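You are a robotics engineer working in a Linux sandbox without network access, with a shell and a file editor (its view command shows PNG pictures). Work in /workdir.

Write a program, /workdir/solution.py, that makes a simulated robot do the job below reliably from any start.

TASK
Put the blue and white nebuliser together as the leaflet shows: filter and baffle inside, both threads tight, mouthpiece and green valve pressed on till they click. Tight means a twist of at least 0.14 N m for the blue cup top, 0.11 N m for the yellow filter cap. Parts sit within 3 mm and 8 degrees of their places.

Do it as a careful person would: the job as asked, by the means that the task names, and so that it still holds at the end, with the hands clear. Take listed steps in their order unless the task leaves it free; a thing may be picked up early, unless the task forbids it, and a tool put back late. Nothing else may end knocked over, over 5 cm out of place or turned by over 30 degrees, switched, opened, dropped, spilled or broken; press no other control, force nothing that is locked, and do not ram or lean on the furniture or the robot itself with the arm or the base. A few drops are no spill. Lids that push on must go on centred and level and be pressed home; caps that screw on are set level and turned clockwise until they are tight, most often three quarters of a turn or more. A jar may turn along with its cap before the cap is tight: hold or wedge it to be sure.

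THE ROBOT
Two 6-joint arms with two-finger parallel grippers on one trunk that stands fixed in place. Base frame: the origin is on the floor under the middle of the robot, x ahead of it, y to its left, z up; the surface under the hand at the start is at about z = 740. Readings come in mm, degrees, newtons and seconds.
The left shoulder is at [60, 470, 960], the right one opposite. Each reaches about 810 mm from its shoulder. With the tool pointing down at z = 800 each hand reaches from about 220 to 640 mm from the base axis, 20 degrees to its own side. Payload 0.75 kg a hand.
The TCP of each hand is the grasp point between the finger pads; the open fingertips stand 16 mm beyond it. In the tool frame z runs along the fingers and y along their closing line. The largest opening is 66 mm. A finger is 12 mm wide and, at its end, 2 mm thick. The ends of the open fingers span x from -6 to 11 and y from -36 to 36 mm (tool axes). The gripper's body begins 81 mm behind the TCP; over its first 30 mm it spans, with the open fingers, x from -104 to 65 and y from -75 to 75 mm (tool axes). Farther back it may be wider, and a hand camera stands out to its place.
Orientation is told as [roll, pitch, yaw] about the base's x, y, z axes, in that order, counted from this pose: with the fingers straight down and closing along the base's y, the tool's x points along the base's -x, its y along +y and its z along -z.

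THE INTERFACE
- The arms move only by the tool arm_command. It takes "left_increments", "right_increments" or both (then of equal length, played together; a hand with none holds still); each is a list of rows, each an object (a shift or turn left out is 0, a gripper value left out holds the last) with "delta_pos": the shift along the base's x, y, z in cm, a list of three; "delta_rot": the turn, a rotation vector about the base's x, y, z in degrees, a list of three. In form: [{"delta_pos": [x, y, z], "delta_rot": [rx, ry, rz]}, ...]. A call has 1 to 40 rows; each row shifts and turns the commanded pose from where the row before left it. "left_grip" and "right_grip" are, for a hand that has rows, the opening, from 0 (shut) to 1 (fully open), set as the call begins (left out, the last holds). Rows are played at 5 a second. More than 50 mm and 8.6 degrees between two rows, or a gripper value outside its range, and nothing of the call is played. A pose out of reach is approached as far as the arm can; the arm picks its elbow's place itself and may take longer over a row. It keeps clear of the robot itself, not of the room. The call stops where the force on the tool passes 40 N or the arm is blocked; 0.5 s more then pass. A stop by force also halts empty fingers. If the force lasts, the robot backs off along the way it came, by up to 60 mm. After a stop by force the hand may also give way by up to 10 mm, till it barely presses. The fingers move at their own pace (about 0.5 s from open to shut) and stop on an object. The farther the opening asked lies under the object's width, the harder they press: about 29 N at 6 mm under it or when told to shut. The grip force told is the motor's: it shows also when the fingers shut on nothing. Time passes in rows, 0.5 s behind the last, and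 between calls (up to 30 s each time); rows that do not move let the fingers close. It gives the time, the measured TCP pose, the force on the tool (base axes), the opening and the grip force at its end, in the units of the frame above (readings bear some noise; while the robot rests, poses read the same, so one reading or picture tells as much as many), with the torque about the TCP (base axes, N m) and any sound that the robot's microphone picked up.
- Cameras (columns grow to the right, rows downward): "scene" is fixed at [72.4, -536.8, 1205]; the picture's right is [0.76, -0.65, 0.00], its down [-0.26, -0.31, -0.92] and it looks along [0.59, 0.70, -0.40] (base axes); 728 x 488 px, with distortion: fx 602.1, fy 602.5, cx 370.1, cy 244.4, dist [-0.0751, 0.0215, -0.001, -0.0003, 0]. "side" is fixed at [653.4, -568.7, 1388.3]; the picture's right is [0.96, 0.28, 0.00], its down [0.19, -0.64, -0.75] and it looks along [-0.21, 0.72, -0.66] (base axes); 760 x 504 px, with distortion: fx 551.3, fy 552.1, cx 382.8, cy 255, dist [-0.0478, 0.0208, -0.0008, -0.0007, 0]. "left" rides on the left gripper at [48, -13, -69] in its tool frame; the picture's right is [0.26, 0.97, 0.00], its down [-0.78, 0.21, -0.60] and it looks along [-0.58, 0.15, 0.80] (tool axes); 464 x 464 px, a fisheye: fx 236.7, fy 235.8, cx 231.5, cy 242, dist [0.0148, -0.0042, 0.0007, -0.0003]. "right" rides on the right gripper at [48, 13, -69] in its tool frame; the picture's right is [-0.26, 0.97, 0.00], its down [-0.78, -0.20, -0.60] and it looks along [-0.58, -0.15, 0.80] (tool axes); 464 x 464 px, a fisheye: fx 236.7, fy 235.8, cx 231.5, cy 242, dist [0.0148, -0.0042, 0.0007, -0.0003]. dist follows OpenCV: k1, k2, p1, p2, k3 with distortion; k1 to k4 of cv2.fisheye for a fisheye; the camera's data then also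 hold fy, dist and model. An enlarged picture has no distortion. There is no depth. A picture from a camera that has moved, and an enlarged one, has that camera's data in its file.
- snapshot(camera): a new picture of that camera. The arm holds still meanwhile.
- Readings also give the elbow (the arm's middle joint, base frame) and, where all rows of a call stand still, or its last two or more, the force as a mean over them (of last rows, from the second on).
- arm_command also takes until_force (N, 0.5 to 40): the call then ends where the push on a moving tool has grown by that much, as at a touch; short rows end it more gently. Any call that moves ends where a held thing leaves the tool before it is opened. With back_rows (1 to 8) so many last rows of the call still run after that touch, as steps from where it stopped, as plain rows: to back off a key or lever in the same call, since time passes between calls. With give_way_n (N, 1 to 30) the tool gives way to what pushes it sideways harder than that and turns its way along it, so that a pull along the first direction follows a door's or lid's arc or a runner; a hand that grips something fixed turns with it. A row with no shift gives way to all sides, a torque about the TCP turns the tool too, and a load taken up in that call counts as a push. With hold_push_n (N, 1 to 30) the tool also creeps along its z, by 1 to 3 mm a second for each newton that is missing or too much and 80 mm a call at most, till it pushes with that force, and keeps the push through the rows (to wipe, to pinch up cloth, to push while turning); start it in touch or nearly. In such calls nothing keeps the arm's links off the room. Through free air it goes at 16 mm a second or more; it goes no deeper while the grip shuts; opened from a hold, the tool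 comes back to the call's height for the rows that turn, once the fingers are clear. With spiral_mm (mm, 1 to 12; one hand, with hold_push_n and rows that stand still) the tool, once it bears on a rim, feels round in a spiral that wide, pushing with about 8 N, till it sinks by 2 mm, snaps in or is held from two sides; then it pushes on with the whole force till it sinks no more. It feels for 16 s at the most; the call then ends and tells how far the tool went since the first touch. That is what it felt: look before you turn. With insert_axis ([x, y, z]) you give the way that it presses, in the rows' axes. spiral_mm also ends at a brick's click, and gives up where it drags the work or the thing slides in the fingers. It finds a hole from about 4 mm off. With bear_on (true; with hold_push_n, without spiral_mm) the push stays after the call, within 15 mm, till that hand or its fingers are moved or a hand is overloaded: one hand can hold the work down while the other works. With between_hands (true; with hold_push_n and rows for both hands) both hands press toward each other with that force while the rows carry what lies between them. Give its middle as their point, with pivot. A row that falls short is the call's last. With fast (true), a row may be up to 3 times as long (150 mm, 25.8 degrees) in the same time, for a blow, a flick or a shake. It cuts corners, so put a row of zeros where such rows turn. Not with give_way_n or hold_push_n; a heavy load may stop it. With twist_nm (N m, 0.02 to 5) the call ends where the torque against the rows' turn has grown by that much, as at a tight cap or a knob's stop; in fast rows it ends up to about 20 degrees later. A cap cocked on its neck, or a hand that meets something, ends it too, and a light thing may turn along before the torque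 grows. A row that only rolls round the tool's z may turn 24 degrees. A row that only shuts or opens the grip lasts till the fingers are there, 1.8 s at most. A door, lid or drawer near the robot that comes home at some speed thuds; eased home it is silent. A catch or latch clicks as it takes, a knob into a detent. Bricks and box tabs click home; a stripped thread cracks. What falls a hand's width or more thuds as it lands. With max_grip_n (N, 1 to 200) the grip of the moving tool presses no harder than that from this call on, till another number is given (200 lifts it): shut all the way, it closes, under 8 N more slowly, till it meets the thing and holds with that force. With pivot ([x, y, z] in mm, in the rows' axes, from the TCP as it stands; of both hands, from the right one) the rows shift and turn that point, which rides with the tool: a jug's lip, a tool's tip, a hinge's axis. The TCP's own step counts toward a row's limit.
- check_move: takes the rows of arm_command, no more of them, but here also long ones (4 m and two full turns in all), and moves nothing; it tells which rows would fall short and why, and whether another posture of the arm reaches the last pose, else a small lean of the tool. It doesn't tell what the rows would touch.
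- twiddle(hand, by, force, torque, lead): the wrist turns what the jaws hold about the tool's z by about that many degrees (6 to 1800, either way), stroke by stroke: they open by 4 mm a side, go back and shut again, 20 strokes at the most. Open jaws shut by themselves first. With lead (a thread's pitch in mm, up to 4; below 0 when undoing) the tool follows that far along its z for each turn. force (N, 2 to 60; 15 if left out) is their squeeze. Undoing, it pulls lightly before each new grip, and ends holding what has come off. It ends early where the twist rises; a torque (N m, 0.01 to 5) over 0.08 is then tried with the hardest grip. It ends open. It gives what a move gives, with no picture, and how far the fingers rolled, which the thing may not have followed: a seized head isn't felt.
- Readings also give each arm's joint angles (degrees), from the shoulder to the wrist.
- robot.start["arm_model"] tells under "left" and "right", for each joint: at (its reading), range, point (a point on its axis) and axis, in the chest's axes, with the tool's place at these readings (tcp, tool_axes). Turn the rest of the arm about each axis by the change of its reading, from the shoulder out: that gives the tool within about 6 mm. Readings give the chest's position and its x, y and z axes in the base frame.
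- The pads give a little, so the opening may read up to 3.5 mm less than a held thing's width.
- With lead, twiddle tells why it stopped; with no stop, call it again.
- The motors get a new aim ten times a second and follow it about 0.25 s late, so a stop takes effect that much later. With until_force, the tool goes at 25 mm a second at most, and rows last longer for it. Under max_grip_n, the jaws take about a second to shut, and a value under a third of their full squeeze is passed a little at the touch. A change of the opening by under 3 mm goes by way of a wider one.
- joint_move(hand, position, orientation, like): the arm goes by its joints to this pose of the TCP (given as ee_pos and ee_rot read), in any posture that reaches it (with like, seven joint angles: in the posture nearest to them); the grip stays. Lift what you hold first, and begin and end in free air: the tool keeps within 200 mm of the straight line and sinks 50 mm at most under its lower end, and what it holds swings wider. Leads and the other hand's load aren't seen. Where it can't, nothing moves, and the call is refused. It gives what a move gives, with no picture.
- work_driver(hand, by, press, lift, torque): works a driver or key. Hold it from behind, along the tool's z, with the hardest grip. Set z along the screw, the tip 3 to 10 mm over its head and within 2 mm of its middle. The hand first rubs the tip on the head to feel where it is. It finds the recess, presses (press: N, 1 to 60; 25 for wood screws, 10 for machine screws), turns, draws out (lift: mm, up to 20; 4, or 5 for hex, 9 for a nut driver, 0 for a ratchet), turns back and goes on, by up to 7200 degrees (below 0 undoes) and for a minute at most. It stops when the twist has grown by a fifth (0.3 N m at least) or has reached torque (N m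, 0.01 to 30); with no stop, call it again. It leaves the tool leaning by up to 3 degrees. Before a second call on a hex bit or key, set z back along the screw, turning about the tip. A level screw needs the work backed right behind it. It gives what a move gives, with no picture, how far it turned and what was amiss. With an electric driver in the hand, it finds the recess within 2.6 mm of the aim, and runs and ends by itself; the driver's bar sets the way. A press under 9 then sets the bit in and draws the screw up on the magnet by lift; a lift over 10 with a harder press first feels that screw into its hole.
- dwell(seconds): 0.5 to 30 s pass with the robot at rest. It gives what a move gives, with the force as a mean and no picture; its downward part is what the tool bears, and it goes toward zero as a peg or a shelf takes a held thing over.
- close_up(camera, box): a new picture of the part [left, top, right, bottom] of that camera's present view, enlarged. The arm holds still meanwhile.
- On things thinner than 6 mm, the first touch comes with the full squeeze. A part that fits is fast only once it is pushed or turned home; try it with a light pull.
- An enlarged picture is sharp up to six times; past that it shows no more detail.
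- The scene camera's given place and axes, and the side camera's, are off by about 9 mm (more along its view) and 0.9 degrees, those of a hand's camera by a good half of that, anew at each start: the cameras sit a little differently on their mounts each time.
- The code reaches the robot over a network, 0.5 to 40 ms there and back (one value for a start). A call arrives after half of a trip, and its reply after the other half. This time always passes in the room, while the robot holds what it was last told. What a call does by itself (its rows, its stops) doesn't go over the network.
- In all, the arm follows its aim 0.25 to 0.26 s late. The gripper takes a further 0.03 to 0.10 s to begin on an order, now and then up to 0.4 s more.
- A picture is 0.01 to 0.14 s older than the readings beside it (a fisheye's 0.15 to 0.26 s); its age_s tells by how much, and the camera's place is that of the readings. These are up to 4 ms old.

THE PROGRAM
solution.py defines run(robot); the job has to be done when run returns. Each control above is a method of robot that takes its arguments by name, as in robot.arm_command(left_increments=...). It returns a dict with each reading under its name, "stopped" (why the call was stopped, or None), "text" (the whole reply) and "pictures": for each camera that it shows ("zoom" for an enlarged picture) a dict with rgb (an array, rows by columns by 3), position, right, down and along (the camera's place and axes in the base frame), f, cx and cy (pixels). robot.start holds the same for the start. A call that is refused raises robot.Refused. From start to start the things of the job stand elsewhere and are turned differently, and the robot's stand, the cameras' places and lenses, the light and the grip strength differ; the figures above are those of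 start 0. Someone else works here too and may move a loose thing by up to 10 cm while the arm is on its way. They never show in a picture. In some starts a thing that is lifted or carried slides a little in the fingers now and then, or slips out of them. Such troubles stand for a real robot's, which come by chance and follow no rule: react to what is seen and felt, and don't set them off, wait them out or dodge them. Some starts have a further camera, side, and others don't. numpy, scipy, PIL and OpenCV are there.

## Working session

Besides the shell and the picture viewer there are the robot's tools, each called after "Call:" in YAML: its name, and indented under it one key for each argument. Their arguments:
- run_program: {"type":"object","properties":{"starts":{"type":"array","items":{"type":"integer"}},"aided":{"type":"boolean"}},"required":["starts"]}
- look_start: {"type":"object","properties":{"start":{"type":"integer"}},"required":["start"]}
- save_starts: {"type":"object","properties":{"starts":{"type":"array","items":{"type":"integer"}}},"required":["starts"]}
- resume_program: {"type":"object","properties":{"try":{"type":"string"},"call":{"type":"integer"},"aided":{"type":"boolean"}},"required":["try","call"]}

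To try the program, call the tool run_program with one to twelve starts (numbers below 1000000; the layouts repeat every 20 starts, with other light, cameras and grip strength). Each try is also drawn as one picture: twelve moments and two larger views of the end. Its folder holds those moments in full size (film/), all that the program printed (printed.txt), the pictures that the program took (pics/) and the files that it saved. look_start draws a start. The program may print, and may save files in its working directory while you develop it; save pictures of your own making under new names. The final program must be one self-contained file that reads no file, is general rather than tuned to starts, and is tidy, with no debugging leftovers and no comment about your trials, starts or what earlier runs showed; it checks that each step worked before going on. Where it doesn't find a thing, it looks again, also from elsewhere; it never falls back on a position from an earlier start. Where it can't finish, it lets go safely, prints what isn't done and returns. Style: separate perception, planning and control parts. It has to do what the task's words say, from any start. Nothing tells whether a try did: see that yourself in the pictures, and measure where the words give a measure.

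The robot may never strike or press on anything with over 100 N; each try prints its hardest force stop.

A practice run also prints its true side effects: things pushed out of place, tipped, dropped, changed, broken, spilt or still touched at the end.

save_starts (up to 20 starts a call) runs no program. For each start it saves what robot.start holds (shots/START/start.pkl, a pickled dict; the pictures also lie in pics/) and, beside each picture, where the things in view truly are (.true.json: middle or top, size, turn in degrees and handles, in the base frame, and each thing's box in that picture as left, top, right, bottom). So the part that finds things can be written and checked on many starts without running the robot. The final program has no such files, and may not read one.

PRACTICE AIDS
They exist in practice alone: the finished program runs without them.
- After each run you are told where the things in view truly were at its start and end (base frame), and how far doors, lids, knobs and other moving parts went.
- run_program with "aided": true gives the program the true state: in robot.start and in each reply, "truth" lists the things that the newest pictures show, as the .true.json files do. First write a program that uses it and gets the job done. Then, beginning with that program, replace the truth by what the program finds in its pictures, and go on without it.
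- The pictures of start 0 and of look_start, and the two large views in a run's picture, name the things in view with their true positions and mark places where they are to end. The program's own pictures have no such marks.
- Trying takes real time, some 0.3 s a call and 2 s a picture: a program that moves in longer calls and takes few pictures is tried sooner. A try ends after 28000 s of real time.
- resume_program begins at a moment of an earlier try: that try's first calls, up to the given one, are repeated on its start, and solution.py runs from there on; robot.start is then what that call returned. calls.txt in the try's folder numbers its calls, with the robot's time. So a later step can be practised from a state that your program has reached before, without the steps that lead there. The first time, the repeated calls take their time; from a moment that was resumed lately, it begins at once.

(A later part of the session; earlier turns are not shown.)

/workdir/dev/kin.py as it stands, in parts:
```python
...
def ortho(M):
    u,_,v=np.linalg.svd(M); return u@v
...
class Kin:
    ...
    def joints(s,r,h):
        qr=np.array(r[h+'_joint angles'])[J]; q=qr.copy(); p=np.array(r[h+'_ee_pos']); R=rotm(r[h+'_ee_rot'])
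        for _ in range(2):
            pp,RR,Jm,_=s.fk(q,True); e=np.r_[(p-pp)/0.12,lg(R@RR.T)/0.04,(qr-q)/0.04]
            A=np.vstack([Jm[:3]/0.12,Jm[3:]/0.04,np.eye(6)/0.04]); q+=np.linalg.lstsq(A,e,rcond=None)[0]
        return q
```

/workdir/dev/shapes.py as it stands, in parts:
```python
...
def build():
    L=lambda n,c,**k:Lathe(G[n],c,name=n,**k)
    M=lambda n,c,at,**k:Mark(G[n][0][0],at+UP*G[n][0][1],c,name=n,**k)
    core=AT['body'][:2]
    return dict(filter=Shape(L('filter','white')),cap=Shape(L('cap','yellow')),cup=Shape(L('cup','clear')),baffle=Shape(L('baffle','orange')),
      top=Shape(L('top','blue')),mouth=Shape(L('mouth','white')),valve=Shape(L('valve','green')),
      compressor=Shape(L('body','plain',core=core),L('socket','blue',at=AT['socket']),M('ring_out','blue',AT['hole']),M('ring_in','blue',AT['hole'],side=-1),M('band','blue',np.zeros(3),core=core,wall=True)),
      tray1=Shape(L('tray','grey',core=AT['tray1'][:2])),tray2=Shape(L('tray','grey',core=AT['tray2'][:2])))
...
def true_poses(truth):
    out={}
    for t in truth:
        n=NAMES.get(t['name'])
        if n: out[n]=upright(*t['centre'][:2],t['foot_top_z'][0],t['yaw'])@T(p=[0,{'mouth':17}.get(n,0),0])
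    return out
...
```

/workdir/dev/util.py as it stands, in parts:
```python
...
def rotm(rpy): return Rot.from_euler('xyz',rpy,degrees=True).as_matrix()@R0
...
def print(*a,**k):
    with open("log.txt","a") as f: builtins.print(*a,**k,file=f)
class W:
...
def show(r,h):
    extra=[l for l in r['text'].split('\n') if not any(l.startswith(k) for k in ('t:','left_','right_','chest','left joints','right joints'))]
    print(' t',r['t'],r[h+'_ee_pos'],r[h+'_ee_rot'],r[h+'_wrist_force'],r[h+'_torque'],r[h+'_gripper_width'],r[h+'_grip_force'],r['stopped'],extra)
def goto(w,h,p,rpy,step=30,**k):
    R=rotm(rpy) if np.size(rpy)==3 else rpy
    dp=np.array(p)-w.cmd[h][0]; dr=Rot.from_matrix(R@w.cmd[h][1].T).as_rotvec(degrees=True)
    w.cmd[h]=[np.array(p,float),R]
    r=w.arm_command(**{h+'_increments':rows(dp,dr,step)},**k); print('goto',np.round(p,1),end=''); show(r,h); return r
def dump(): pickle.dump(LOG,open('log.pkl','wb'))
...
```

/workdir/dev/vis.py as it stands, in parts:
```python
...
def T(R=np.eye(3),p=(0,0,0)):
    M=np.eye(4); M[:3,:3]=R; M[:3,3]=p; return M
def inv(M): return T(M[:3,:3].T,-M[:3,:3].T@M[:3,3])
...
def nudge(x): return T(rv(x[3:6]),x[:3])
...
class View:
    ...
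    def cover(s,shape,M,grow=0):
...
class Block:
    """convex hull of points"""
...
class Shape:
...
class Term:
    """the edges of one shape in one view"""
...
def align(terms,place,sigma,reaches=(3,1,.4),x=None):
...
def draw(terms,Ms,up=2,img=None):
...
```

View /tmp/a.png

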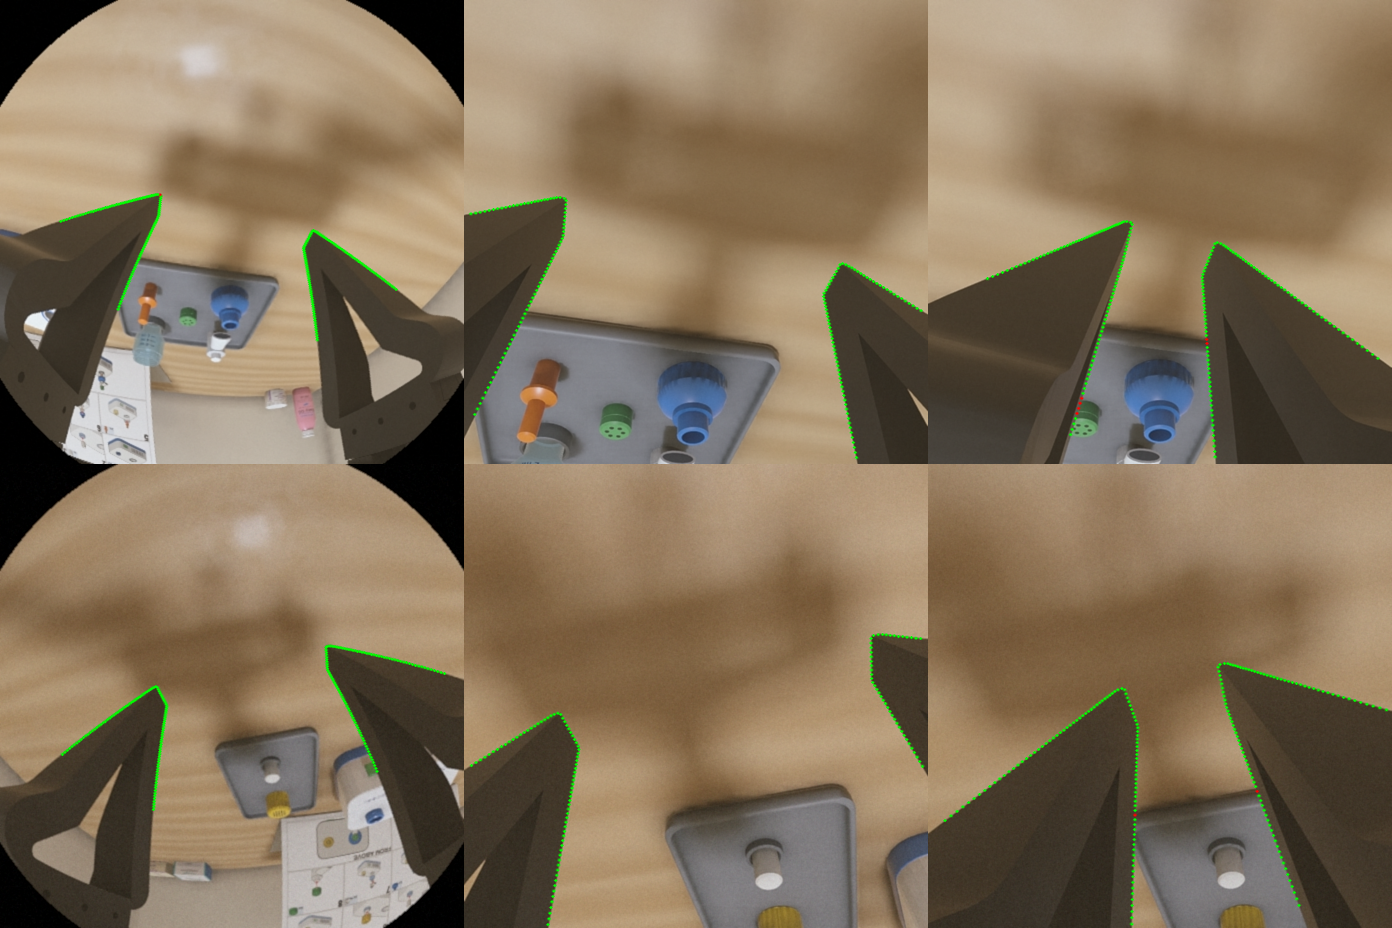

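```bash
cd /workdir; cat > /tmp/t5.py <<'E'
import sys; sys.path.insert(0,'/workdir/dev')
from shapes import *; from kin import *; import vis
np.set_printoptions(suppress=True,linewidth=170,precision=2)
F=[5,1.79,15,-25.2,15.73,26.46,4.84,0,5.5,5.5]
def finger(side,F=F):
    a,t,x1,x2,x3,y3,b,y0,y1,y2=F
    P=np.array([(a,y0,16),(-a,y0,16),(b,y0+t,16),(-b+.5,y0+t,16),(x1,y1,-40),(x2,y2,-40),(x3,y3,-40),(-3,y3*.8,-40)])*[1,side,1]
    return Shape(Block(P,'dark',name='finger',keep=lambda P:P[:,2]>-24))
FG={s:finger(s) for s in(1,-1)}
out=[]
for n in range(20):
    st=pickle.load(open(f'shots/{n}/start.pkl','rb'))
    for h,s in(('left',1),('right',-1)):
        v=View(st['pictures'][h]); w=st[h+'_gripper_width']
        m=inv(T(rotm(st[h+'_ee_rot']),st[h+'_ee_pos']))@v.pose
        m0=T(ortho(np.array([[.2555*s,-.7775,-.575],[.9668,.2055*s,.152*s],[0,-.5945,.804]])),[48.4-4.5,-13*s,-69.3+4.5])
        tt=[Term(v,FG[k]) for k in(1,-1)]
        place=lambda x:[inv(m0@nudge(x))@T(p=[0,k*w/2,0]) for k in(1,-1)]
        x,C=align(tt,place,[6,6,8,.4,.4,.4],(7,4,2,1,.4))
        p=(m0@nudge(x))[:3,3]; out.append(np.r_[p*[1,s,1],x]); print(n,h,p,x,[round(t.score,2) for t in tt],m[:3,3])
out=np.array(out); print(out.mean(0),out.std(0),out.std(0)/40**.5)
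E
python /tmp/t5.py
```

```text
0 left [ 37.28  -9.64 -67.8 ] [ 1.56  7.62  1.91 -0.08  0.16 -0.07] [np.float64(0.95), np.float64(0.94)] [ 47.7  -13.34 -69.57]
0 right [ 46.69  16.12 -68.74] [ 2.3  -0.47 -5.25 -0.06  0.01 -0.06] [np.float64(0.95), np.float64(0.95)] [ 48.17  11.54 -69.6 ]
1 left [ 40.81 -18.18 -63.2 ] [-5.8   0.39  2.28 -0.21  0.02  0.38] [np.float64(0.95), np.float64(0.93)] [ 47.5  -13.66 -69.35]
1 right [ 47.71  14.76 -76.31] [  0.73   3.52 -11.71   0.01  -0.11   0.18] [np.float64(0.91), np.float64(0.95)] [ 48.34  11.56 -69.67]
2 left [ 52.17 -16.08 -76.66] [ -0.86  -0.   -14.76   0.22  -0.11  -0.32] [np.float64(0.95), np.float64(0.94)] [ 48.2  -13.42 -69.59]
2 right [ 46.79  11.52 -71.97] [-2.17  2.32 -7.2  -0.31  0.04 -0.07] [np.float64(0.95), np.float64(0.95)] [ 48.54  12.31 -69.43]
3 left [ 46.4  -17.14 -64.31] [-3.37 -3.08 -1.67 -0.14  0.02  0.14] [np.float64(0.95), np.float64(0.93)] [ 47.18 -12.58 -69.2 ]
3 right [ 38.75  13.2  -64.15] [ 1.5   3.58  3.45 -0.09 -0.14  0.18] [np.float64(0.92), np.float64(0.95)] [ 47.59  11.52 -69.55]
4 left [ 37.66 -11.17 -67.13] [ 0.18  6.61  2.   -0.01  0.02  0.03] [np.float64(0.95), np.float64(0.95)] [ 46.68 -12.62 -69.17]
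4 right [ 44.05   6.36 -71.07] [-6.46  4.98 -4.12 -0.39 -0.03 -0.12] [np.float64(0.93), np.float64(0.95)] [ 47.36  11.81 -69.64]
5 left [ 35.42 -14.78 -70.09] [-3.89  9.37  0.35 -0.17  0.37 -0.22] [np.float64(0.95), np.float64(0.93)] [ 47.71 -12.16 -69.44]
5 right [ 39.34  14.15 -63.82] [ 2.28  2.73  3.24 -0.1   0.08  0.65] [np.float64(0.95), np.float64(0.95)] [ 47.26  13.46 -69.51]
6 left [ 42.12 -11.85 -61.5 ] [ 0.66 -0.34  3.85 -0.14  0.05  0.2 ] [np.float64(0.95), np.float64(0.94)] [ 48.33 -12.78 -69.37]
6 right [ 43.21   7.86 -60.5 ] [-4.79 -0.97  4.63 -0.44 -0.07  0.38] [np.float64(0.92), np.float64(0.95)] [ 48.66  12.7  -69.65]
7 left [ 46.62  -4.68 -73.54] [ 8.74  4.79 -7.33 -0.18  0.17  0.1 ] [np.float64(0.95), np.float64(0.93)] [ 48.4  -12.06 -69.03]
7 right [ 44.6    5.69 -78.92] [ -7.25   9.36 -10.65  -0.3   -0.07   0.02] [np.float64(0.95), np.float64(0.95)] [ 48.21  14.2  -69.74]
8 left [ 43.84 -17.08 -69.93] [-3.96  2.26 -4.71 -0.2  -0.01 -0.02] [np.float64(0.95), np.float64(0.93)] [ 47.96 -11.76 -69.29]
8 right [ 46.66  16.71 -67.7 ] [ 2.88 -1.18 -4.48  0.21 -0.24 -0.41] [np.float64(0.94), np.float64(0.95)] [ 47.36  13.73 -69.74]
9 left [ 39.   -17.94 -62.44] [-6.03  1.39  3.96  0.06  0.08 -0.32] [np.float64(0.95), np.float64(0.94)] [ 48.11 -12.16 -69.53]
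9 right [ 42.05  10.86 -66.32] [-1.6   2.79  0.17  0.55  0.01 -0.03] [np.float64(0.95), np.float64(0.95)] [ 47.33  13.22 -69.53]
10 left [ 43.16  -8.87 -68.09] [ 3.81  3.38 -1.59 -0.12  0.24  0.12] [np.float64(0.95), np.float64(0.94)] [ 46.78 -12.44 -69.35]
10 right [ 44.14   7.76 -63.  ] [-5.13 -0.18  2.1  -0.16 -0.05  0.07] [np.float64(0.91), np.float64(0.95)] [ 46.49  12.23 -69.65]
11 left [ 44.89 -13.47 -66.97] [-0.2   0.42 -2.38 -0.2   0.05 -0.09] [np.float64(0.95), np.float64(0.95)] [ 48.26 -12.12 -69.13]
11 right [ 41.23  15.14 -65.4 ] [ 2.75  1.99  0.72 -0.02 -0.1  -0.14] [np.float64(0.93), np.float64(0.95)] [ 47.71  13.62 -69.62]
12 left [ 44.14  -6.13 -57.21] [ 6.7  -3.29  7.01  0.18  0.14 -0.29] [np.float64(0.95), np.float64(0.95)] [ 47.93 -11.78 -69.33]
12 right [ 38.8    8.19 -71.63] [-3.35  9.01 -1.83 -0.3  -0.29  0.22] [np.float64(0.95), np.float64(0.95)] [ 47.06  13.21 -69.46]
13 left [ 47.13 -12.71 -72.76] [ 1.11  2.28 -8.21 -0.06  0.06  0.19] [np.float64(0.95), np.float64(0.95)] [ 48.46 -12.2  -69.36]
13 right [ 40.24  15.17 -64.86] [ 3.03  2.44  1.73 -0.06  0.09 -0.16] [np.float64(0.93), np.float64(0.95)] [ 48.16  13.56 -69.8 ]
14 left [ 37.85 -11.87 -63.83] [-0.45  4.36  4.43 -0.17 -0.05 -0.1 ] [np.float64(0.95), np.float64(0.94)] [ 48.6  -12.82 -69.37]
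14 right [ 43.8   13.18 -70.75] [ 0.2   3.58 -4.76 -0.31 -0.06  0.06] [np.float64(0.95), np.float64(0.95)] [ 48.86  13.36 -69.8 ]
15 left [ 56.82 -11.96 -75.19] [  4.3   -3.66 -15.62   0.1    0.1   -0.09] [np.float64(0.95), np.float64(0.94)] [ 48.41 -12.63 -69.56]
15 right [ 41.68  13.55 -69.82] [ 1.09  4.6  -2.85 -0.33  0.02  0.15] [np.float64(0.92), np.float64(0.95)] [ 48.58  13.02 -69.65]
16 left [ 48.8  -15.22 -67.62] [-0.9  -2.59 -5.42  0.26  0.02 -0.01] [np.float64(0.95), np.float64(0.95)] [ 48.16 -13.22 -69.35]
16 right [ 43.2   11.83 -68.51] [-0.95  2.99 -2.4   0.2  -0.19  0.31] [np.float64(0.92), np.float64(0.95)] [ 48.56  12.34 -69.71]
17 left [ 46.02 -13.36 -72.53] [ 0.19  2.87 -7.48  0.3   0.2  -0.35] [np.float64(0.95), np.float64(0.94)] [ 48.08 -12.34 -69.33]
17 right [ 45.45   8.64 -64.34] [-4.62 -0.58  0.14  0.02 -0.17  0.09] [np.float64(0.89), np.float64(0.95)] [ 47.56  13.54 -69.83]
18 left [ 41.57  -9.07 -66.99] [3.2  3.92 0.18 0.26 0.11 0.01] [np.float64(0.95), np.float64(0.91)] [ 48.18 -13.42 -69.17]
18 right [ 41.69  14.8  -62.19] [ 2.3  -0.2   3.1  -0.08 -0.05 -0.54] [np.float64(0.95), np.float64(0.95)] [ 49.36  12.3  -69.35]
19 left [ 46.17 -10.9  -64.33] [ 2.61 -1.61 -0.61 -0.25 -0.03 -0.22] [np.float64(0.95), np.float64(0.94)] [ 47.66 -13.61 -69.66]
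19 right [ 41.15   8.95 -67.41] [-3.21  4.52  0.1  -0.09  0.03 -0.48] [np.float64(0.95), np.float64(0.95)] [ 48.64  12.11 -69.62]
[ 43.48 -12.16 -67.74  -0.32   2.25  -1.99  -0.06   0.01  -0.02] [4.12 3.56 4.7  3.62 3.3  5.3  0.21 0.13 0.24] [0.65 0.56 0.74 0.57 0.52 0.84 0.03 0.02 0.04]
```

```bash
cd /workdir; python - <<'E'
import re
s=open('dev/shapes.py').read()
s=s[:s.index('FING=')]+'''def finger(side):
    P=np.array([(9.5,0,15),(-.5,0,15),(9.35,1.8,15),(.2,1.8,15),(19.5,5.5,-41),(-20.7,5.5,-41),(20.2,26.5,-41),(1.5,21,-41)])*[1,side,1]
    return Shape(Block(P,'dark',name='finger',keep=lambda P:P[:,2]>-25))
FG={s:finger(s) for s in(1,-1)}
def nominal(s): return T(ortho(np.array([[.2555*s,-.7775,-.575],[.9668,.2055*s,.152*s],[0,-.5945,.804]])),[48,-13*s,-69])
def fit_mount(vs,s):
    m0=nominal(s); tt=[Term(v,FG[k]) for v,w in vs for k in(1,-1)]
    place=lambda x:[inv(m0@nudge(x))@T(p=[0,k*w/2,0]) for v,w in vs for k in(1,-1)]
    x,C=align(tt,place,[4,4,6,.4,.4,.4],(7,4,2,1,.4))
    return m0@nudge(x),x,min(t.score for t in tt)
def finger_mask(v,mount,w,grow=3):
    m=np.zeros_like(v.free)
    for k in(1,-1):
        for b in BULK[k]: m|=v.cover(b,inv(mount)@T(p=[0,k*w/2,0]),grow)
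    return v.free&~m
BULK={k:[FG[k],Shape(Block(np.array([(x,y,z) for z,xs,ys in((-38,(-21,21),(5,28)),(-55,(-26,36),(5,45)),(-70,(-26,36),(5,45))) for x in xs for y in ys])*[1,k,1],'dark'))] for k in(1,-1)}
'''
open('dev/shapes.py','w').write(s)
E
cat > /tmp/t6.py <<'E'
import sys; sys.path.insert(0,'/workdir/dev')
from shapes import *; from kin import *; import time
np.set_printoptions(suppress=True,linewidth=190,precision=2)
SH=build(); OUT=[]; ims=[]
for run in('006_start16','006_start6','006_start3'):
    L=pickle.load(open(f'runs/{run}/log.pkl','rb'))
    for h,s in(('left',1),('right',-1)):
        K=Kin(L[0][2],h); vs=[]; world=true_poses(L[0][2]['truth'])
        for n,k,r in L:
            if 'left_ee_pos' in r: last=r
            if r.get('truth'): world={**world,**true_poses(r['truth'])}
            if n in('close_up','snapshot') and k['camera']==h:
                vs.append((View(list(r['pictures'].values())[0]),last[h+'_gripper_width'],last,world))
        mount,x,sc=fit_mount([(v,w) for v,w,_,_ in vs[:6]],s); print(run,h,x,sc)
        rec=[]; x=np.zeros(6)
        for v,w,r,world in vs[8:]:
            read=T(rotm(r[h+'_ee_rot']),r[h+'_ee_pos']); mask=finger_mask(v,mount,w)
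            names=list(world); tt=[Term(v,SH[n],mask) for n in names]
            place=lambda x:[inv(read@nudge(x)@mount)@world[n] for n in names]
            best=None
            for x0 in([x] if rec else [np.r_[0,0,0,a,b,0] for a in(-4,0,4) for b in(-4,0,4)]):
                xx,C=align(tt,place,[10,10,10,4,4,4],(5,3,1.5,.7,.4),x0); sc=sum((t.conf*t.w).sum() for t in tt)/sum(t.w.sum() for t in tt)
                if best is None or sc>best[0]: best=(sc,xx)
            sc,x=best; x,C=align(tt,place,[10,10,10,4,4,4],(.7,.4),x)
            true=read@nudge(x); q=K.joints(r,h); qt=K.ik(true[:3,3],true[:3,:3],q)
            print(read[:3,3].round(0),'sc %.2f'%sc,'tool',x,'base',true[:3,3]-read[:3,3],lg(true[:3,:3]@read[:3,:3].T),'dq',qt-q)
            rec.append((read,true,q,C,sc))
            if len(rec) in(2,8): ims.append(draw(tt,place(x),1))
        OUT.append((run,h,K,rec))
pickle.dump(OUT,open('/tmp/O.pkl','wb'))
cv2.imwrite('/tmp/a.png',np.vstack([np.hstack(ims[i:i+4]) for i in(0,4,8)])[...,::-1])
E
time python /tmp/t6.py
```

```text
006_start16 left [-0.65 -4.34 -3.69  0.51 -0.16 -0.05] 0.7244555218347787
[398.  52. 919.] sc 0.68 tool [-2.47 -1.83  0.6  -2.72 -3.86 -0.05] base [ 2.48 -1.83 -0.59] [ 2.72 -3.86  0.07] dq [ 1.68  0.56 -0.75 -4.77  0.01  2.28]
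[398.  52. 862.] sc 0.65 tool [-2.06 -2.85  1.54 -2.82 -3.95  0.38] base [ 2.08 -2.86 -1.51] [ 2.83 -3.95 -0.33] dq [ 1.83  0.79 -1.03 -5.08  0.16  2.83]
[397.  52. 859.] sc 0.72 tool [-3.41 -0.47  1.56 -4.37 -1.44  0.57] base [ 2.29 -2.56 -1.59] [ 2.41 -3.91 -0.59] dq [ 1.68  0.5  -0.54 -4.73 -0.4   2.37]
[398.  54. 858.] sc 0.64 tool [-0.45 -3.14  1.01  0.1  -4.77  0.34] base [ 2.35 -2.12 -1.03] [ 2.97 -3.73 -0.38] dq [ 1.72  0.84 -1.19 -4.95  0.51  2.61]
[446. 124. 868.] sc 0.75 tool [-2.91 -1.52  0.69 -3.16 -3.39  0.6 ] base [ 2.9  -1.51 -0.76] [ 3.16 -3.37 -0.7 ] dq [ 1.65  0.52 -0.69 -4.74 -0.03  2.3 ]
[447. 123. 869.] sc 0.74 tool [-3.23 -5.49 -2.4  -1.43 -3.36  2.24] base [ 2.24 -5.54  3.26] [ 2.07 -3.35 -1.69] dq [ 1.61  0.39 -0.45 -4.84 -0.05  2.19]
[448. 123. 880.] sc 0.72 tool [ 0.13  0.16  3.97 -3.15 -2.13  1.77] base [-0.1  -0.88 -3.88] [ 3.17 -2.5  -1.14] dq [ 1.65  0.34 -0.3  -4.76 -0.41  2.3 ]
[498. 203. 851.] sc 0.74 tool [-1.74 -1.66  0.71 -3.74 -2.82  0.91] base [ 1.74 -1.67 -0.71] [ 3.74 -2.83 -0.9 ] dq [ 1.86  0.24 -0.19 -5.02 -0.41  2.76]
[556. 222. 848.] sc 0.77 tool [-1.87 -1.31  0.85 -3.79 -2.57  0.46] base [ 1.87 -1.32 -0.84] [ 3.79 -2.57 -0.46] dq [ 1.67  0.16 -0.05 -4.68 -0.59  2.28]
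[449. 199. 944.] sc 0.77 tool [-2.19 -1.05  0.98 -3.86 -3.33  0.3 ] base [ 2.17 -1.06 -1.01] [ 3.84 -3.35 -0.35] dq [ 2.1   0.2  -0.01 -5.19 -0.57  2.88]
006_start16 right [-0.73  1.08 -0.48  0.39 -0.46  0.28] 0.9232009087689105
[399. -51. 919.] sc 0.78 tool [ 4.2   6.07  1.12 -3.   -1.9   2.24] base [-4.2   6.08 -1.09] [ 3.   -1.89 -2.25] dq [ 0.65 -2.52  4.81  0.32 -5.8   2.85]
[399. -51. 862.] sc 0.72 tool [ 3.6   6.6   0.71 -2.91 -1.96  2.37] base [-3.6   6.6  -0.66] [ 2.92 -1.94 -2.38] dq [ 0.67 -2.09  4.1   0.2  -5.56  2.98]
[398. -51. 859.] sc 0.63 tool [-1.66  8.8   0.6  -1.13 -3.24  2.68] base [-4.36  7.83 -0.5 ] [ 2.92 -1.75 -2.73] dq [ 0.75 -1.87  3.62  0.4  -5.15  3.26]
[400. -53. 859.] sc 0.71 tool [ 6.44  1.99  0.05 -2.96  0.5   2.54] base [-3.67  5.66 -0.13] [ 2.6  -1.55 -2.51] dq [ 0.54 -1.89  3.58  0.39 -4.71  2.94]
[ 447. -121.  867.] sc 0.75 tool [ 2.16  5.08  0.41 -2.69 -2.2   2.48] base [-2.14  5.09 -0.44] [ 2.63 -2.25 -2.5 ] dq [ 0.42 -2.15  4.03  0.44 -5.36  2.76]
[ 447. -122.  869.] sc 0.68 tool [ 3.36  5.95 -3.03 -2.9  -1.44  2.62] base [-4.19  5.95  1.72] [ 3.6  -1.45 -1.53] dq [ 0.47 -1.56  2.76  0.02 -4.21  3.3 ]
[ 448. -122.  880.] sc 0.72 tool [ 0.18  3.92 -0.64 -2.36 -2.71  2.56] base [-0.18  3.62  1.64] [ 2.37 -1.97 -3.16] dq [ 0.35 -1.83  3.35  0.78 -5.12  2.16]
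[ 498. -202.  850.] sc 0.83 tool [ 1.31  4.07  0.59 -2.46 -2.88  2.51] base [-1.29  4.08 -0.56] [ 2.44 -2.87 -2.53] dq [ 0.27 -2.27  4.35  0.58 -5.84  2.53]
[ 557. -222.  849.] sc 0.87 tool [ 1.16  3.    0.25 -2.36 -3.    2.37] base [-1.14  3.01 -0.22] [ 2.33 -3.   -2.41] dq [ 0.07 -3.18  6.15  0.76 -6.73  2.15]
[ 450. -199.  940.] sc 0.75 tool [ 0.08  3.9  -0.12 -2.55 -2.12  2.08] base [-0.08  3.9   0.12] [ 2.51 -2.12 -2.11] dq [ 0.03 -1.85  3.01  0.91 -4.41  1.87]
006_start6 left [ 0.66 -2.5   5.76 -0.16  0.01  0.16] 0.8527238676518627
[400.  54. 917.] sc 0.66 tool [ 2.4  -3.37 -0.74  1.32 -1.64 -1.2 ] base [-2.41 -3.36  0.75] [-1.32 -1.63  1.2 ] dq [ 0.6  -1.58  2.71 -0.47 -3.17  1.86]
[402.  52. 863.] sc 0.64 tool [ 2.68 -4.55 -0.18  1.26 -1.72 -1.2 ] base [-2.68 -4.54  0.2 ] [-1.27 -1.71  1.21] dq [ 0.75 -1.19  2.21 -0.64 -3.06  2.11]
[398.  52. 860.] sc 0.70 tool [-1.44 -5.54  0.9  -0.04 -2.25 -1.2 ] base [-2.44 -5.18 -0.84] [-1.39 -1.74  1.23] dq [ 0.75 -1.17  2.36 -0.55 -3.44  2.13]
[399.  53. 859.] sc 0.67 tool [ 6.06 -1.79 -2.13  1.52 -0.45 -1.27] base [-3.5  -5.29  2.05] [-0.88 -1.34  1.26] dq [ 0.82 -0.81  1.12 -0.51 -1.76  2.2 ]
[448. 122. 868.] sc 0.72 tool [ 1.11 -4.06 -0.28  0.66 -1.64 -1.18] base [-1.09 -4.07  0.26] [-0.64 -1.65  1.17] dq [ 0.67 -0.82  1.44 -0.68 -2.27  2.05]
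[448. 123. 870.] sc 0.70 tool [ 1.05 -5.98 -2.66  1.26 -1.33 -1.13] base [-1.9 -6.   2.1] [-1.57 -1.33  0.63] dq [ 0.7  -0.56  0.89 -0.84 -1.88  2.39]
[448. 123. 880.] sc 0.70 tool [ 0.77 -2.67  0.94  0.71 -1.72 -0.93] base [-0.75 -2.83 -0.21] [-0.7  -1.42  1.35] dq [ 0.54 -0.85  1.66 -0.34 -2.72  1.44]
[495. 201. 853.] sc 0.75 tool [ 0.75 -3.72  1.03  0.32 -2.17 -1.28] base [-0.74 -3.74 -0.97] [-0.29 -2.16  1.31] dq [ 0.75 -1.02  2.07 -0.96 -3.04  2.39]
[556. 222. 849.] sc 0.77 tool [ 0.33 -2.77  1.06  0.43 -1.95 -1.25] base [-0.33 -2.78 -1.02] [-0.41 -1.94  1.28] dq [ 0.47 -1.46  2.99 -0.56 -3.51  1.82]
[450. 200. 943.] sc 0.72 tool [ 0.34 -4.58 -0.41  0.04 -1.86 -1.34] base [-0.37 -4.58  0.42] [-0.03 -1.85  1.34] dq [ 0.89 -0.62  0.93 -1.02 -1.84  2.45]
006_start6 right [-4.94 -3.37  6.58 -0.65 -0.11  0.43] 0.8982217739619344
[397. -51. 921.] sc 0.77 tool [-0.93  1.56  0.21  0.38 -0.31 -1.13] base [ 0.92  1.56 -0.21] [-0.38 -0.31  1.13] dq [ 0.2   0.6  -1.03 -0.47  0.54 -0.87]
[400. -48. 864.] sc 0.74 tool [-0.41  0.58  0.46  0.17 -0.35 -1.32] base [ 0.41  0.59 -0.46] [-0.18 -0.36  1.32] dq [ 0.15  0.16 -0.21 -0.4  -0.   -1.07]
[397. -50. 859.] sc 0.61 tool [-0.48  0.96  1.04  0.37 -0.29 -1.21] base [-0.26  1.06 -1.03] [-0.08 -0.47  1.2 ] dq [ 0.24  0.01  0.19 -0.41 -0.46 -0.84]
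[398. -54. 858.] sc 0.67 tool [ 0.16  1.97  2.3   0.55 -0.97 -0.9 ] base [ 1.14  1.59 -2.32] [-1.04 -0.38  0.9 ] dq [ 0.36  1.04 -1.47 -0.97  0.98 -0.29]
[ 448. -121.  868.] sc 0.73 tool [-0.63  2.    2.09  0.93 -0.77 -1.02] base [ 0.62  1.97 -2.12] [-0.92 -0.76  1.04] dq [ 0.57  0.63 -0.72 -1.24  0.19 -0.14]
[ 447. -122.  870.] sc 0.65 tool [-1.39  1.3   0.48  0.53 -0.24 -1.27] base [ 1.46  1.3  -0.01] [-0.92 -0.23  1.03] dq [ 0.21  0.49 -0.78 -0.63  0.62 -0.8 ]
[ 446. -123.  880.] sc 0.76 tool [-0.7   0.06  1.34  0.23 -0.38 -1.41] base [ 0.7   0.41 -1.28] [-0.23 -0.73  1.26] dq [ 0.15  0.13  0.   -0.43 -0.37 -1.07]
[ 494. -201.  851.] sc 0.86 tool [-0.49  0.01  1.02  0.07 -0.56 -1.44] base [ 0.49  0.02 -1.02] [-0.07 -0.57  1.43] dq [ 0.12 -0.17  0.55 -0.39 -0.86 -1.16]
[ 556. -221.  850.] sc 0.86 tool [-0.6   0.33  1.01  0.29 -0.42 -1.23] base [ 0.6   0.34 -1.01] [-0.29 -0.43  1.23] dq [ 0.15  0.06  0.1  -0.43 -0.38 -1.01]
[ 448. -198.  944.] sc 0.77 tool [-1.11  1.51  0.65  0.49 -0.23 -1.18] base [ 1.1   1.51 -0.66] [-0.48 -0.23  1.18] dq [ 0.32  0.42 -0.55 -0.58  0.19 -0.73]
006_start3 left [-3.48 -5.24  0.24 -0.16  0.06  0.09] 0.8612628014772562
[400.  54. 918.] sc 0.67 tool [-0.85  2.71  0.35 -0.22  0.42 -1.15] base [ 0.85  2.71 -0.36] [0.21 0.42 1.15] dq [-0.33 -0.    0.07  0.2   0.37  0.78]
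[400.  52. 862.] sc 0.67 tool [-1.34  2.48  0.59 -0.31  0.38 -1.38] base [ 1.34  2.48 -0.6 ] [0.3  0.39 1.38] dq [-0.32  0.21 -0.28  0.11  0.59  1.  ]
[398.  52. 859.] sc 0.74 tool [ 0.4   2.37  0.87  0.28  0.45 -1.41] base [ 1.2   2.07 -0.88] [0.07 0.53 1.41] dq [-0.36  0.19 -0.17  0.34  0.36  0.99]
[399.  52. 858.] sc 0.67 tool [-2.2   0.85  0.43 -1.05  0.06 -1.5 ] base [ 1.15  2.07 -0.41] [0.76 0.71 1.51] dq [-0.27  0.66 -1.14  0.11  1.51  1.2 ]
[448. 121. 866.] sc 0.71 tool [-1.6   2.41 -0.31 -0.18  0.79 -1.28] base [1.59 2.41 0.32] [0.19 0.77 1.29] dq [-0.47  0.45 -0.88  0.42  1.14  0.68]
[448. 123. 867.] sc 0.72 tool [-1.54  4.13  1.32 -0.31  0.45 -1.39] base [ 1.91  4.14 -0.67] [-0.16  0.43  1.43] dq [-0.57  0.04 -0.04  0.42  0.37  0.6 ]
[448. 122. 879.] sc 0.72 tool [-1.69  2.59 -0.23  0.1   0.62 -1.38] base [ 1.67  2.57 -0.44] [-0.12  0.95  1.17] dq [-0.56  0.29 -0.4   0.58  0.72  0.58]
[497. 202. 851.] sc 0.75 tool [-0.56  1.77  0.53 -0.07  0.38 -1.65] base [ 0.55  1.77 -0.55] [0.07 0.4  1.65] dq [-0.25  0.19 -0.22  0.14  0.35  1.34]
[556. 220. 848.] sc 0.76 tool [-1.21  2.12  0.69  0.35  0.44 -1.43] base [ 1.2   2.12 -0.71] [-0.35  0.45  1.43] dq [-0.43  0.31 -0.44  0.51  0.39  0.91]
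[450. 199. 942.] sc 0.73 tool [-0.74  2.51  0.44 -0.    0.43 -1.26] base [ 0.73  2.51 -0.45] [0.02 0.43 1.26] dq [-0.38  0.16 -0.18  0.21  0.43  0.88]
006_start3 right [ 1.71  1.52  5.4   0.   -0.4   0.18] 0.7600188642937421
[400. -52. 920.] sc 0.77 tool [-2.34 -2.51  2.13  2.17 -1.39 -2.77] base [ 2.34 -2.51 -2.12] [-2.19 -1.38  2.76] dq [ 0.55  0.65 -0.72 -2.48  0.84 -1.97]
[402. -51. 864.] sc 0.75 tool [-2.63 -3.7   1.74  1.99 -1.23 -3.61] base [ 2.63 -3.7  -1.73] [-2.02 -1.24  3.59] dq [ 0.35  0.45 -0.47 -2.28  0.79 -2.7 ]
[399. -51. 860.] sc 0.63 tool [-0.64 -2.83  1.75  2.24  0.53 -2.88] base [ 2.29 -1.76 -1.77] [-2.04 -1.05  2.89] dq [ 0.48  0.91 -1.31 -2.17  1.33 -1.88]
[400. -53. 860.] sc 0.71 tool [-4.31  0.15  2.32  1.19 -2.47 -2.93] base [ 3.41 -2.7  -2.25] [-2.52 -1.08  2.93] dq [ 0.46  1.21 -1.74 -2.55  1.8  -1.87]
[ 449. -121.  868.] sc 0.71 tool [-3.37 -2.56  2.1   2.42 -0.61 -3.12] base [ 3.34 -2.6  -2.1 ] [-2.39 -0.56  3.15] dq [ 0.39  1.24 -1.81 -2.27  1.74 -2.18]
[ 448. -122.  870.] sc 0.65 tool [-3.51 -1.71  1.78  1.76 -0.99 -3.81] base [ 3.9  -1.71 -0.49] [-2.92 -0.96  3.02] dq [ 0.32  0.79 -0.99 -2.3   1.19 -2.17]
[ 448. -122.  880.] sc 0.76 tool [-1.22 -2.79  3.38  2.   -0.09 -3.68] base [ 1.22 -1.83 -3.98] [-2.01 -1.02  3.53] dq [ 0.41  0.87 -1.06 -2.14  1.08 -2.17]
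[ 497. -202.  850.] sc 0.83 tool [-1.74 -1.31  2.01  2.38 -0.6  -3.41] base [ 1.74 -1.31 -2.02] [-2.38 -0.61  3.41] dq [ 0.7   0.76 -0.95 -2.53  0.86 -1.78]
[ 557. -221.  848.] sc 0.83 tool [-2.21 -0.93  1.94  2.37  0.11 -3.03] base [ 2.21 -0.92 -1.95] [-2.37  0.09  3.03] dq [ 0.57  1.57 -2.59 -2.14  2.15 -2.03]
[ 451. -198.  940.] sc 0.78 tool [-1.88 -2.07  1.77  2.39 -0.59 -2.97] base [ 1.87 -2.07 -1.79] [-2.35 -0.59  2.99] dq [ 0.64  0.72 -0.78 -2.35  0.88 -1.89]
real	0m44.918s
user	0m44.876s
sys	0m0.204s
```

```bash
cd /workdir; cat > /tmp/t7.py <<'E'
import sys; sys.path.insert(0,'/workdir/dev')
from shapes import *; from kin import *
from scipy.optimize import least_squares
np.set_printoptions(suppress=True,linewidth=190,precision=2)
OUT=pickle.load(open('/tmp/O.pkl','rb'))
for run,h,K,rec in OUT:
  for mode in (0,1,2):
    def res(x,show=False):
        o=[]
        for read,true,q,C,sc in rec:
            p,R=K.fk(q+x[:6]); M=T(R,p)@nudge(x[6:12]); M=nudge(x[12:18])@M; e=inv(M)@true; e=np.r_[e[:3,3],lg(e[:3,:3])]
            o.append(e/[.5,.5,.5,.15,.15,.15])
            if show: print('    ',e)
        return np.r_[np.concatenate(o),x/np.r_[[3]*6,[[.3]*3+[.3]*3,[15]*3+[.3]*3,[15]*3+[.3]*3][mode],[[.01]*6,[.01]*6,[5]*3+[.5]*3][mode]]]
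    r=least_squares(res,np.zeros(18)); print(run,h,mode,r.x[:6],r.x[6:12],r.x[12:] if mode==2 else '',(r.fun[:60].reshape(-1,6)*[.5,.5,.5,.15,.15,.15]).std(0))
K=OUT[0][2]; print(K.pt,K.ax,K.p0,K.R0); print(K.R0.T@(K.pt[5]-K.p0),K.R0.T@K.ax[5])
E
python /tmp/t7.py
```

```text
006_start16 left 0 [ 1.58  0.41 -0.44 -4.48 -0.16  2.18] [-0.14 -0.24 -0.   -0.22 -0.34 -0.02]  [0.65 0.55 0.3  0.13 0.12 0.13]
006_start16 left 1 [ 1.56  0.31 -0.29 -4.48 -0.2   2.17] [-0.45 -0.75  0.1  -0.21 -0.35 -0.02]  [0.64 0.54 0.3  0.12 0.12 0.13]
006_start16 left 2 [ 1.24 -0.06  0.13 -4.38 -0.25  1.9 ] [-0.71  0.12  0.31 -0.09 -0.32 -0.02] [ 0.38 -0.63 -2.21  0.18 -0.1  -0.07] [0.34 0.44 0.25 0.13 0.12 0.12]
006_start16 right 0 [ 0.34 -1.29  2.4   0.78 -3.78  2.46] [ 0.26 -0.57  0.2  -0.3  -0.72  0.02]  [1.13 1.61 0.79 0.2  0.21 0.16]
006_start16 right 1 [ 0.38 -1.32  2.11  0.78 -3.6   2.51] [ 0.76 -1.76  1.93 -0.21 -0.63  0.03]  [1.07 1.61 0.87 0.18 0.2  0.14]
006_start16 right 2 [-0.01  0.86 -0.38  0.86 -3.15  1.93] [-1.61  0.33  1.11  0.04 -0.3   0.02] [-2.68  2.05  3.15  0.34 -0.5  -0.2 ] [0.48 0.41 0.32 0.09 0.19 0.13]
006_start6 left 0 [ 0.61 -0.54  0.92 -0.36 -1.91  1.89] [ 0.35  0.64  0.15 -0.04 -0.41 -0.02]  [0.66 0.97 0.95 0.23 0.17 0.11]
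006_start6 left 1 [ 0.66 -0.46  0.54 -0.36 -1.74  1.93] [ 1.07  2.    1.34 -0.12 -0.33 -0.02]  [0.5  1.01 0.94 0.23 0.14 0.09]
006_start6 left 2 [ 0.91  0.1  -0.71 -0.56 -1.3   1.73] [-0.03  0.88  0.15 -0.24 -0.32 -0.02] [-6.53 -0.93  0.1  -0.13  0.3   0.5 ] [0.34 0.65 0.71 0.21 0.12 0.08]
006_start6 right 0 [ 0.08  0.51 -0.69 -0.22  0.44 -1.06] [ 0.05  0.28 -0.1   0.09 -0.49 -0.01]  [0.32 0.65 0.64 0.24 0.18 0.14]
006_start6 right 1 [ 0.03  0.56 -0.63 -0.23  0.38 -1.1 ] [ 0.22  0.86 -0.95  0.05 -0.53 -0.01]  [0.36 0.58 0.65 0.23 0.18 0.14]
006_start6 right 2 [ 0.02  0.57 -0.69 -0.23  0.36 -1.21] [-0.02  0.81 -0.66  0.03 -0.52 -0.01] [-1.18 -0.46  0.25 -0.07  0.05 -0.1 ] [0.35 0.55 0.64 0.24 0.18 0.14]
006_start3 left 0 [-0.45  0.32 -0.49  0.55  0.83  0.78] [-0.27  0.12 -0.03 -0.07 -0.31 -0.01]  [0.41 0.54 0.3  0.15 0.15 0.13]
006_start3 left 1 [-0.39  0.3  -0.41  0.57  0.79  0.82] [-0.87  0.4  -0.24 -0.07 -0.34 -0.01]  [0.4  0.53 0.29 0.14 0.15 0.12]
006_start3 left 2 [-0.34  0.19 -0.14  0.58  0.73  1.03] [-0.31  0.43 -0.3  -0.08 -0.36 -0.01] [ 2.14 -0.01  0.05 -0.07 -0.05 -0.17] [0.36 0.44 0.3  0.13 0.14 0.13]
006_start3 right 0 [ 0.43  0.82 -1.1  -2.12  1.36 -2.15] [-0.56  0.29  0.09  0.04 -0.27 -0.02]  [0.62 0.97 0.36 0.1  0.18 0.18]
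006_start3 right 1 [ 0.46  0.49 -0.7  -2.11  1.31 -2.12] [-1.83  0.91  1.16  0.04 -0.28 -0.02]  [0.57 0.9  0.3  0.1  0.18 0.18]
006_start3 right 2 [ 0.45 -0.15  0.01 -2.05  1.34 -1.87] [-0.9   0.4   0.6  -0.03 -0.33 -0.02] [ 3.39 -0.94 -3.42 -0.07 -0.06  0.28] [0.47 0.54 0.23 0.1  0.18 0.18]
[[  60.   470.   911.9]
 [  60.   470.   960. ]
 [ 135.4  376.7 1241.4]
 [ 260.9  221.2 1250.8]
 [ 323.6  143.5 1255.5]
 [ 322.6  144.7 1150.8]] [[ 0.    0.   -1.  ]
 [ 0.78  0.63  0.  ]
 [ 0.78  0.63  0.  ]
 [-0.63  0.78 -0.05]
 [ 0.78  0.63 -0.  ]
 [ 0.01 -0.01  1.  ]] [ 321.7  145.9 1055.8] [[-1.    0.   -0.01]
 [ 0.    1.    0.01]
 [ 0.01  0.01 -1.  ]]
[ -0.01  -0.09 -95.01] [-0.  0. -1.]
```

```bash
cd /workdir
cat > solution.py <<'E'
import sys; sys.path.insert(0,'/workdir/dev')
from util import *
def run(robot):
    w=W(robot); rng=np.random.default_rng(1)
    for h,s in(('left',1),('right',-1)):
        r=w.joint_move(hand=h,position=[400,s*120,930],orientation=[0,0,0]); show(r,h); print(r['text'])
        w.cmd[h]=[np.array([400.,s*120,930]),rotm([0,0,0])]
        for c in([400,s*60,900],[500,s*220,880],[300,s*300,950]):
            for i in range(22):
                a=[25,25,10,4][i%4]
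                goto(w,h,np.array(c)+rng.uniform(-a,a,3),rng.uniform(-a,a,3)/6)
                if i%6==5: w.dwell(seconds=3)
    dump()
E
```

```text
(no output)
```

Call:
run_program:
  starts: [3,6]

```text
start 3: the program ran to its end; ended at 178 s after 152 calls; force stops 0; side effects: none; picture: runs/007_start3/film.png
truly, at the start (base frame, mm): nebuliser compressor middle [525.0, -7.0, 776.0], turned -87.0 degrees; white air filter middle [505.0, -205.0, 756.0], turned -90.0 degrees; medicine cup middle [591.0, 153.0, 775.0], turned -91.0 degrees; orange baffle middle [509.0, 155.0, 769.0], turned -91.0 degrees; yellow filter cap middle [585.0, -205.0, 757.0], turned -90.0 degrees; blue cup top middle [511.0, 248.0, 764.0], turned -91.0 degrees; white mouthpiece middle [588.0, 246.0, 765.0], turned -91.0 degrees; green valve cap middle [552.0, 202.0, 752.0], turned -91.0 degrees; air filter tray middle [545.0, -205.0, 746.0], turned -90.0 degrees; nebuliser parts tray middle [552.0, 202.0, 748.0], turned -91.0 degrees
truly, at the end (base frame, mm): nebuliser compressor middle [525.0, -7.0, 776.0], turned -87.0 degrees; white air filter middle [505.0, -205.0, 756.0], turned -90.0 degrees; medicine cup middle [591.0, 153.0, 775.0], turned -91.0 degrees; orange baffle middle [509.0, 155.0, 769.0], turned -91.0 degrees; yellow filter cap middle [585.0, -205.0, 757.0], turned -90.0 degrees; blue cup top middle [511.0, 248.0, 764.0], turned -91.0 degrees; white mouthpiece middle [588.0, 246.0, 765.0], turned -91.0 degrees; green valve cap middle [552.0, 202.0, 752.0], turned -91.0 degrees; air filter tray middle [545.0, -205.0, 746.0], turned -90.0 degrees; nebuliser parts tray middle [552.0, 202.0, 748.0], turned -91.0 degrees

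start 6: the program ran to its end; ended at 175 s after 152 calls; force stops 0; side effects: none; picture: runs/007_start6/film.png
truly, at the start (base frame, mm): nebuliser compressor middle [564.0, -37.0, 776.0], turned -81.0 degrees; white air filter middle [505.0, -205.0, 756.0], turned -90.0 degrees; medicine cup middle [585.0, 147.0, 775.0], turned -90.0 degrees; orange baffle middle [503.0, 147.0, 769.0], turned -90.0 degrees; yellow filter cap middle [585.0, -205.0, 757.0], turned -90.0 degrees; blue cup top middle [503.0, 240.0, 764.0], turned -90.0 degrees; white mouthpiece middle [580.0, 240.0, 765.0], turned -90.0 degrees; green valve cap middle [545.0, 195.0, 752.0], turned -90.0 degrees; nebuliser parts tray middle [545.0, 195.0, 748.0], turned -90.0 degrees; air filter tray middle [545.0, -205.0, 746.0], turned -90.0 degrees
truly, at the end (base frame, mm): nebuliser compressor middle [564.0, -37.0, 776.0], turned -81.0 degrees; white air filter middle [505.0, -205.0, 756.0], turned -90.0 degrees; medicine cup middle [585.0, 147.0, 775.0], turned -90.0 degrees; orange baffle middle [503.0, 147.0, 769.0], turned -90.0 degrees; yellow filter cap middle [585.0, -205.0, 757.0], turned -90.0 degrees; blue cup top middle [503.0, 240.0, 764.0], turned -90.0 degrees; white mouthpiece middle [580.0, 240.0, 765.0], turned -90.0 degrees; green valve cap middle [545.0, 195.0, 752.0], turned -90.0 degrees; air filter tray middle [545.0, -205.0, 746.0], turned -90.0 degrees; nebuliser parts tray middle [545.0, 195.0, 748.0], turned -90.0 degrees
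```

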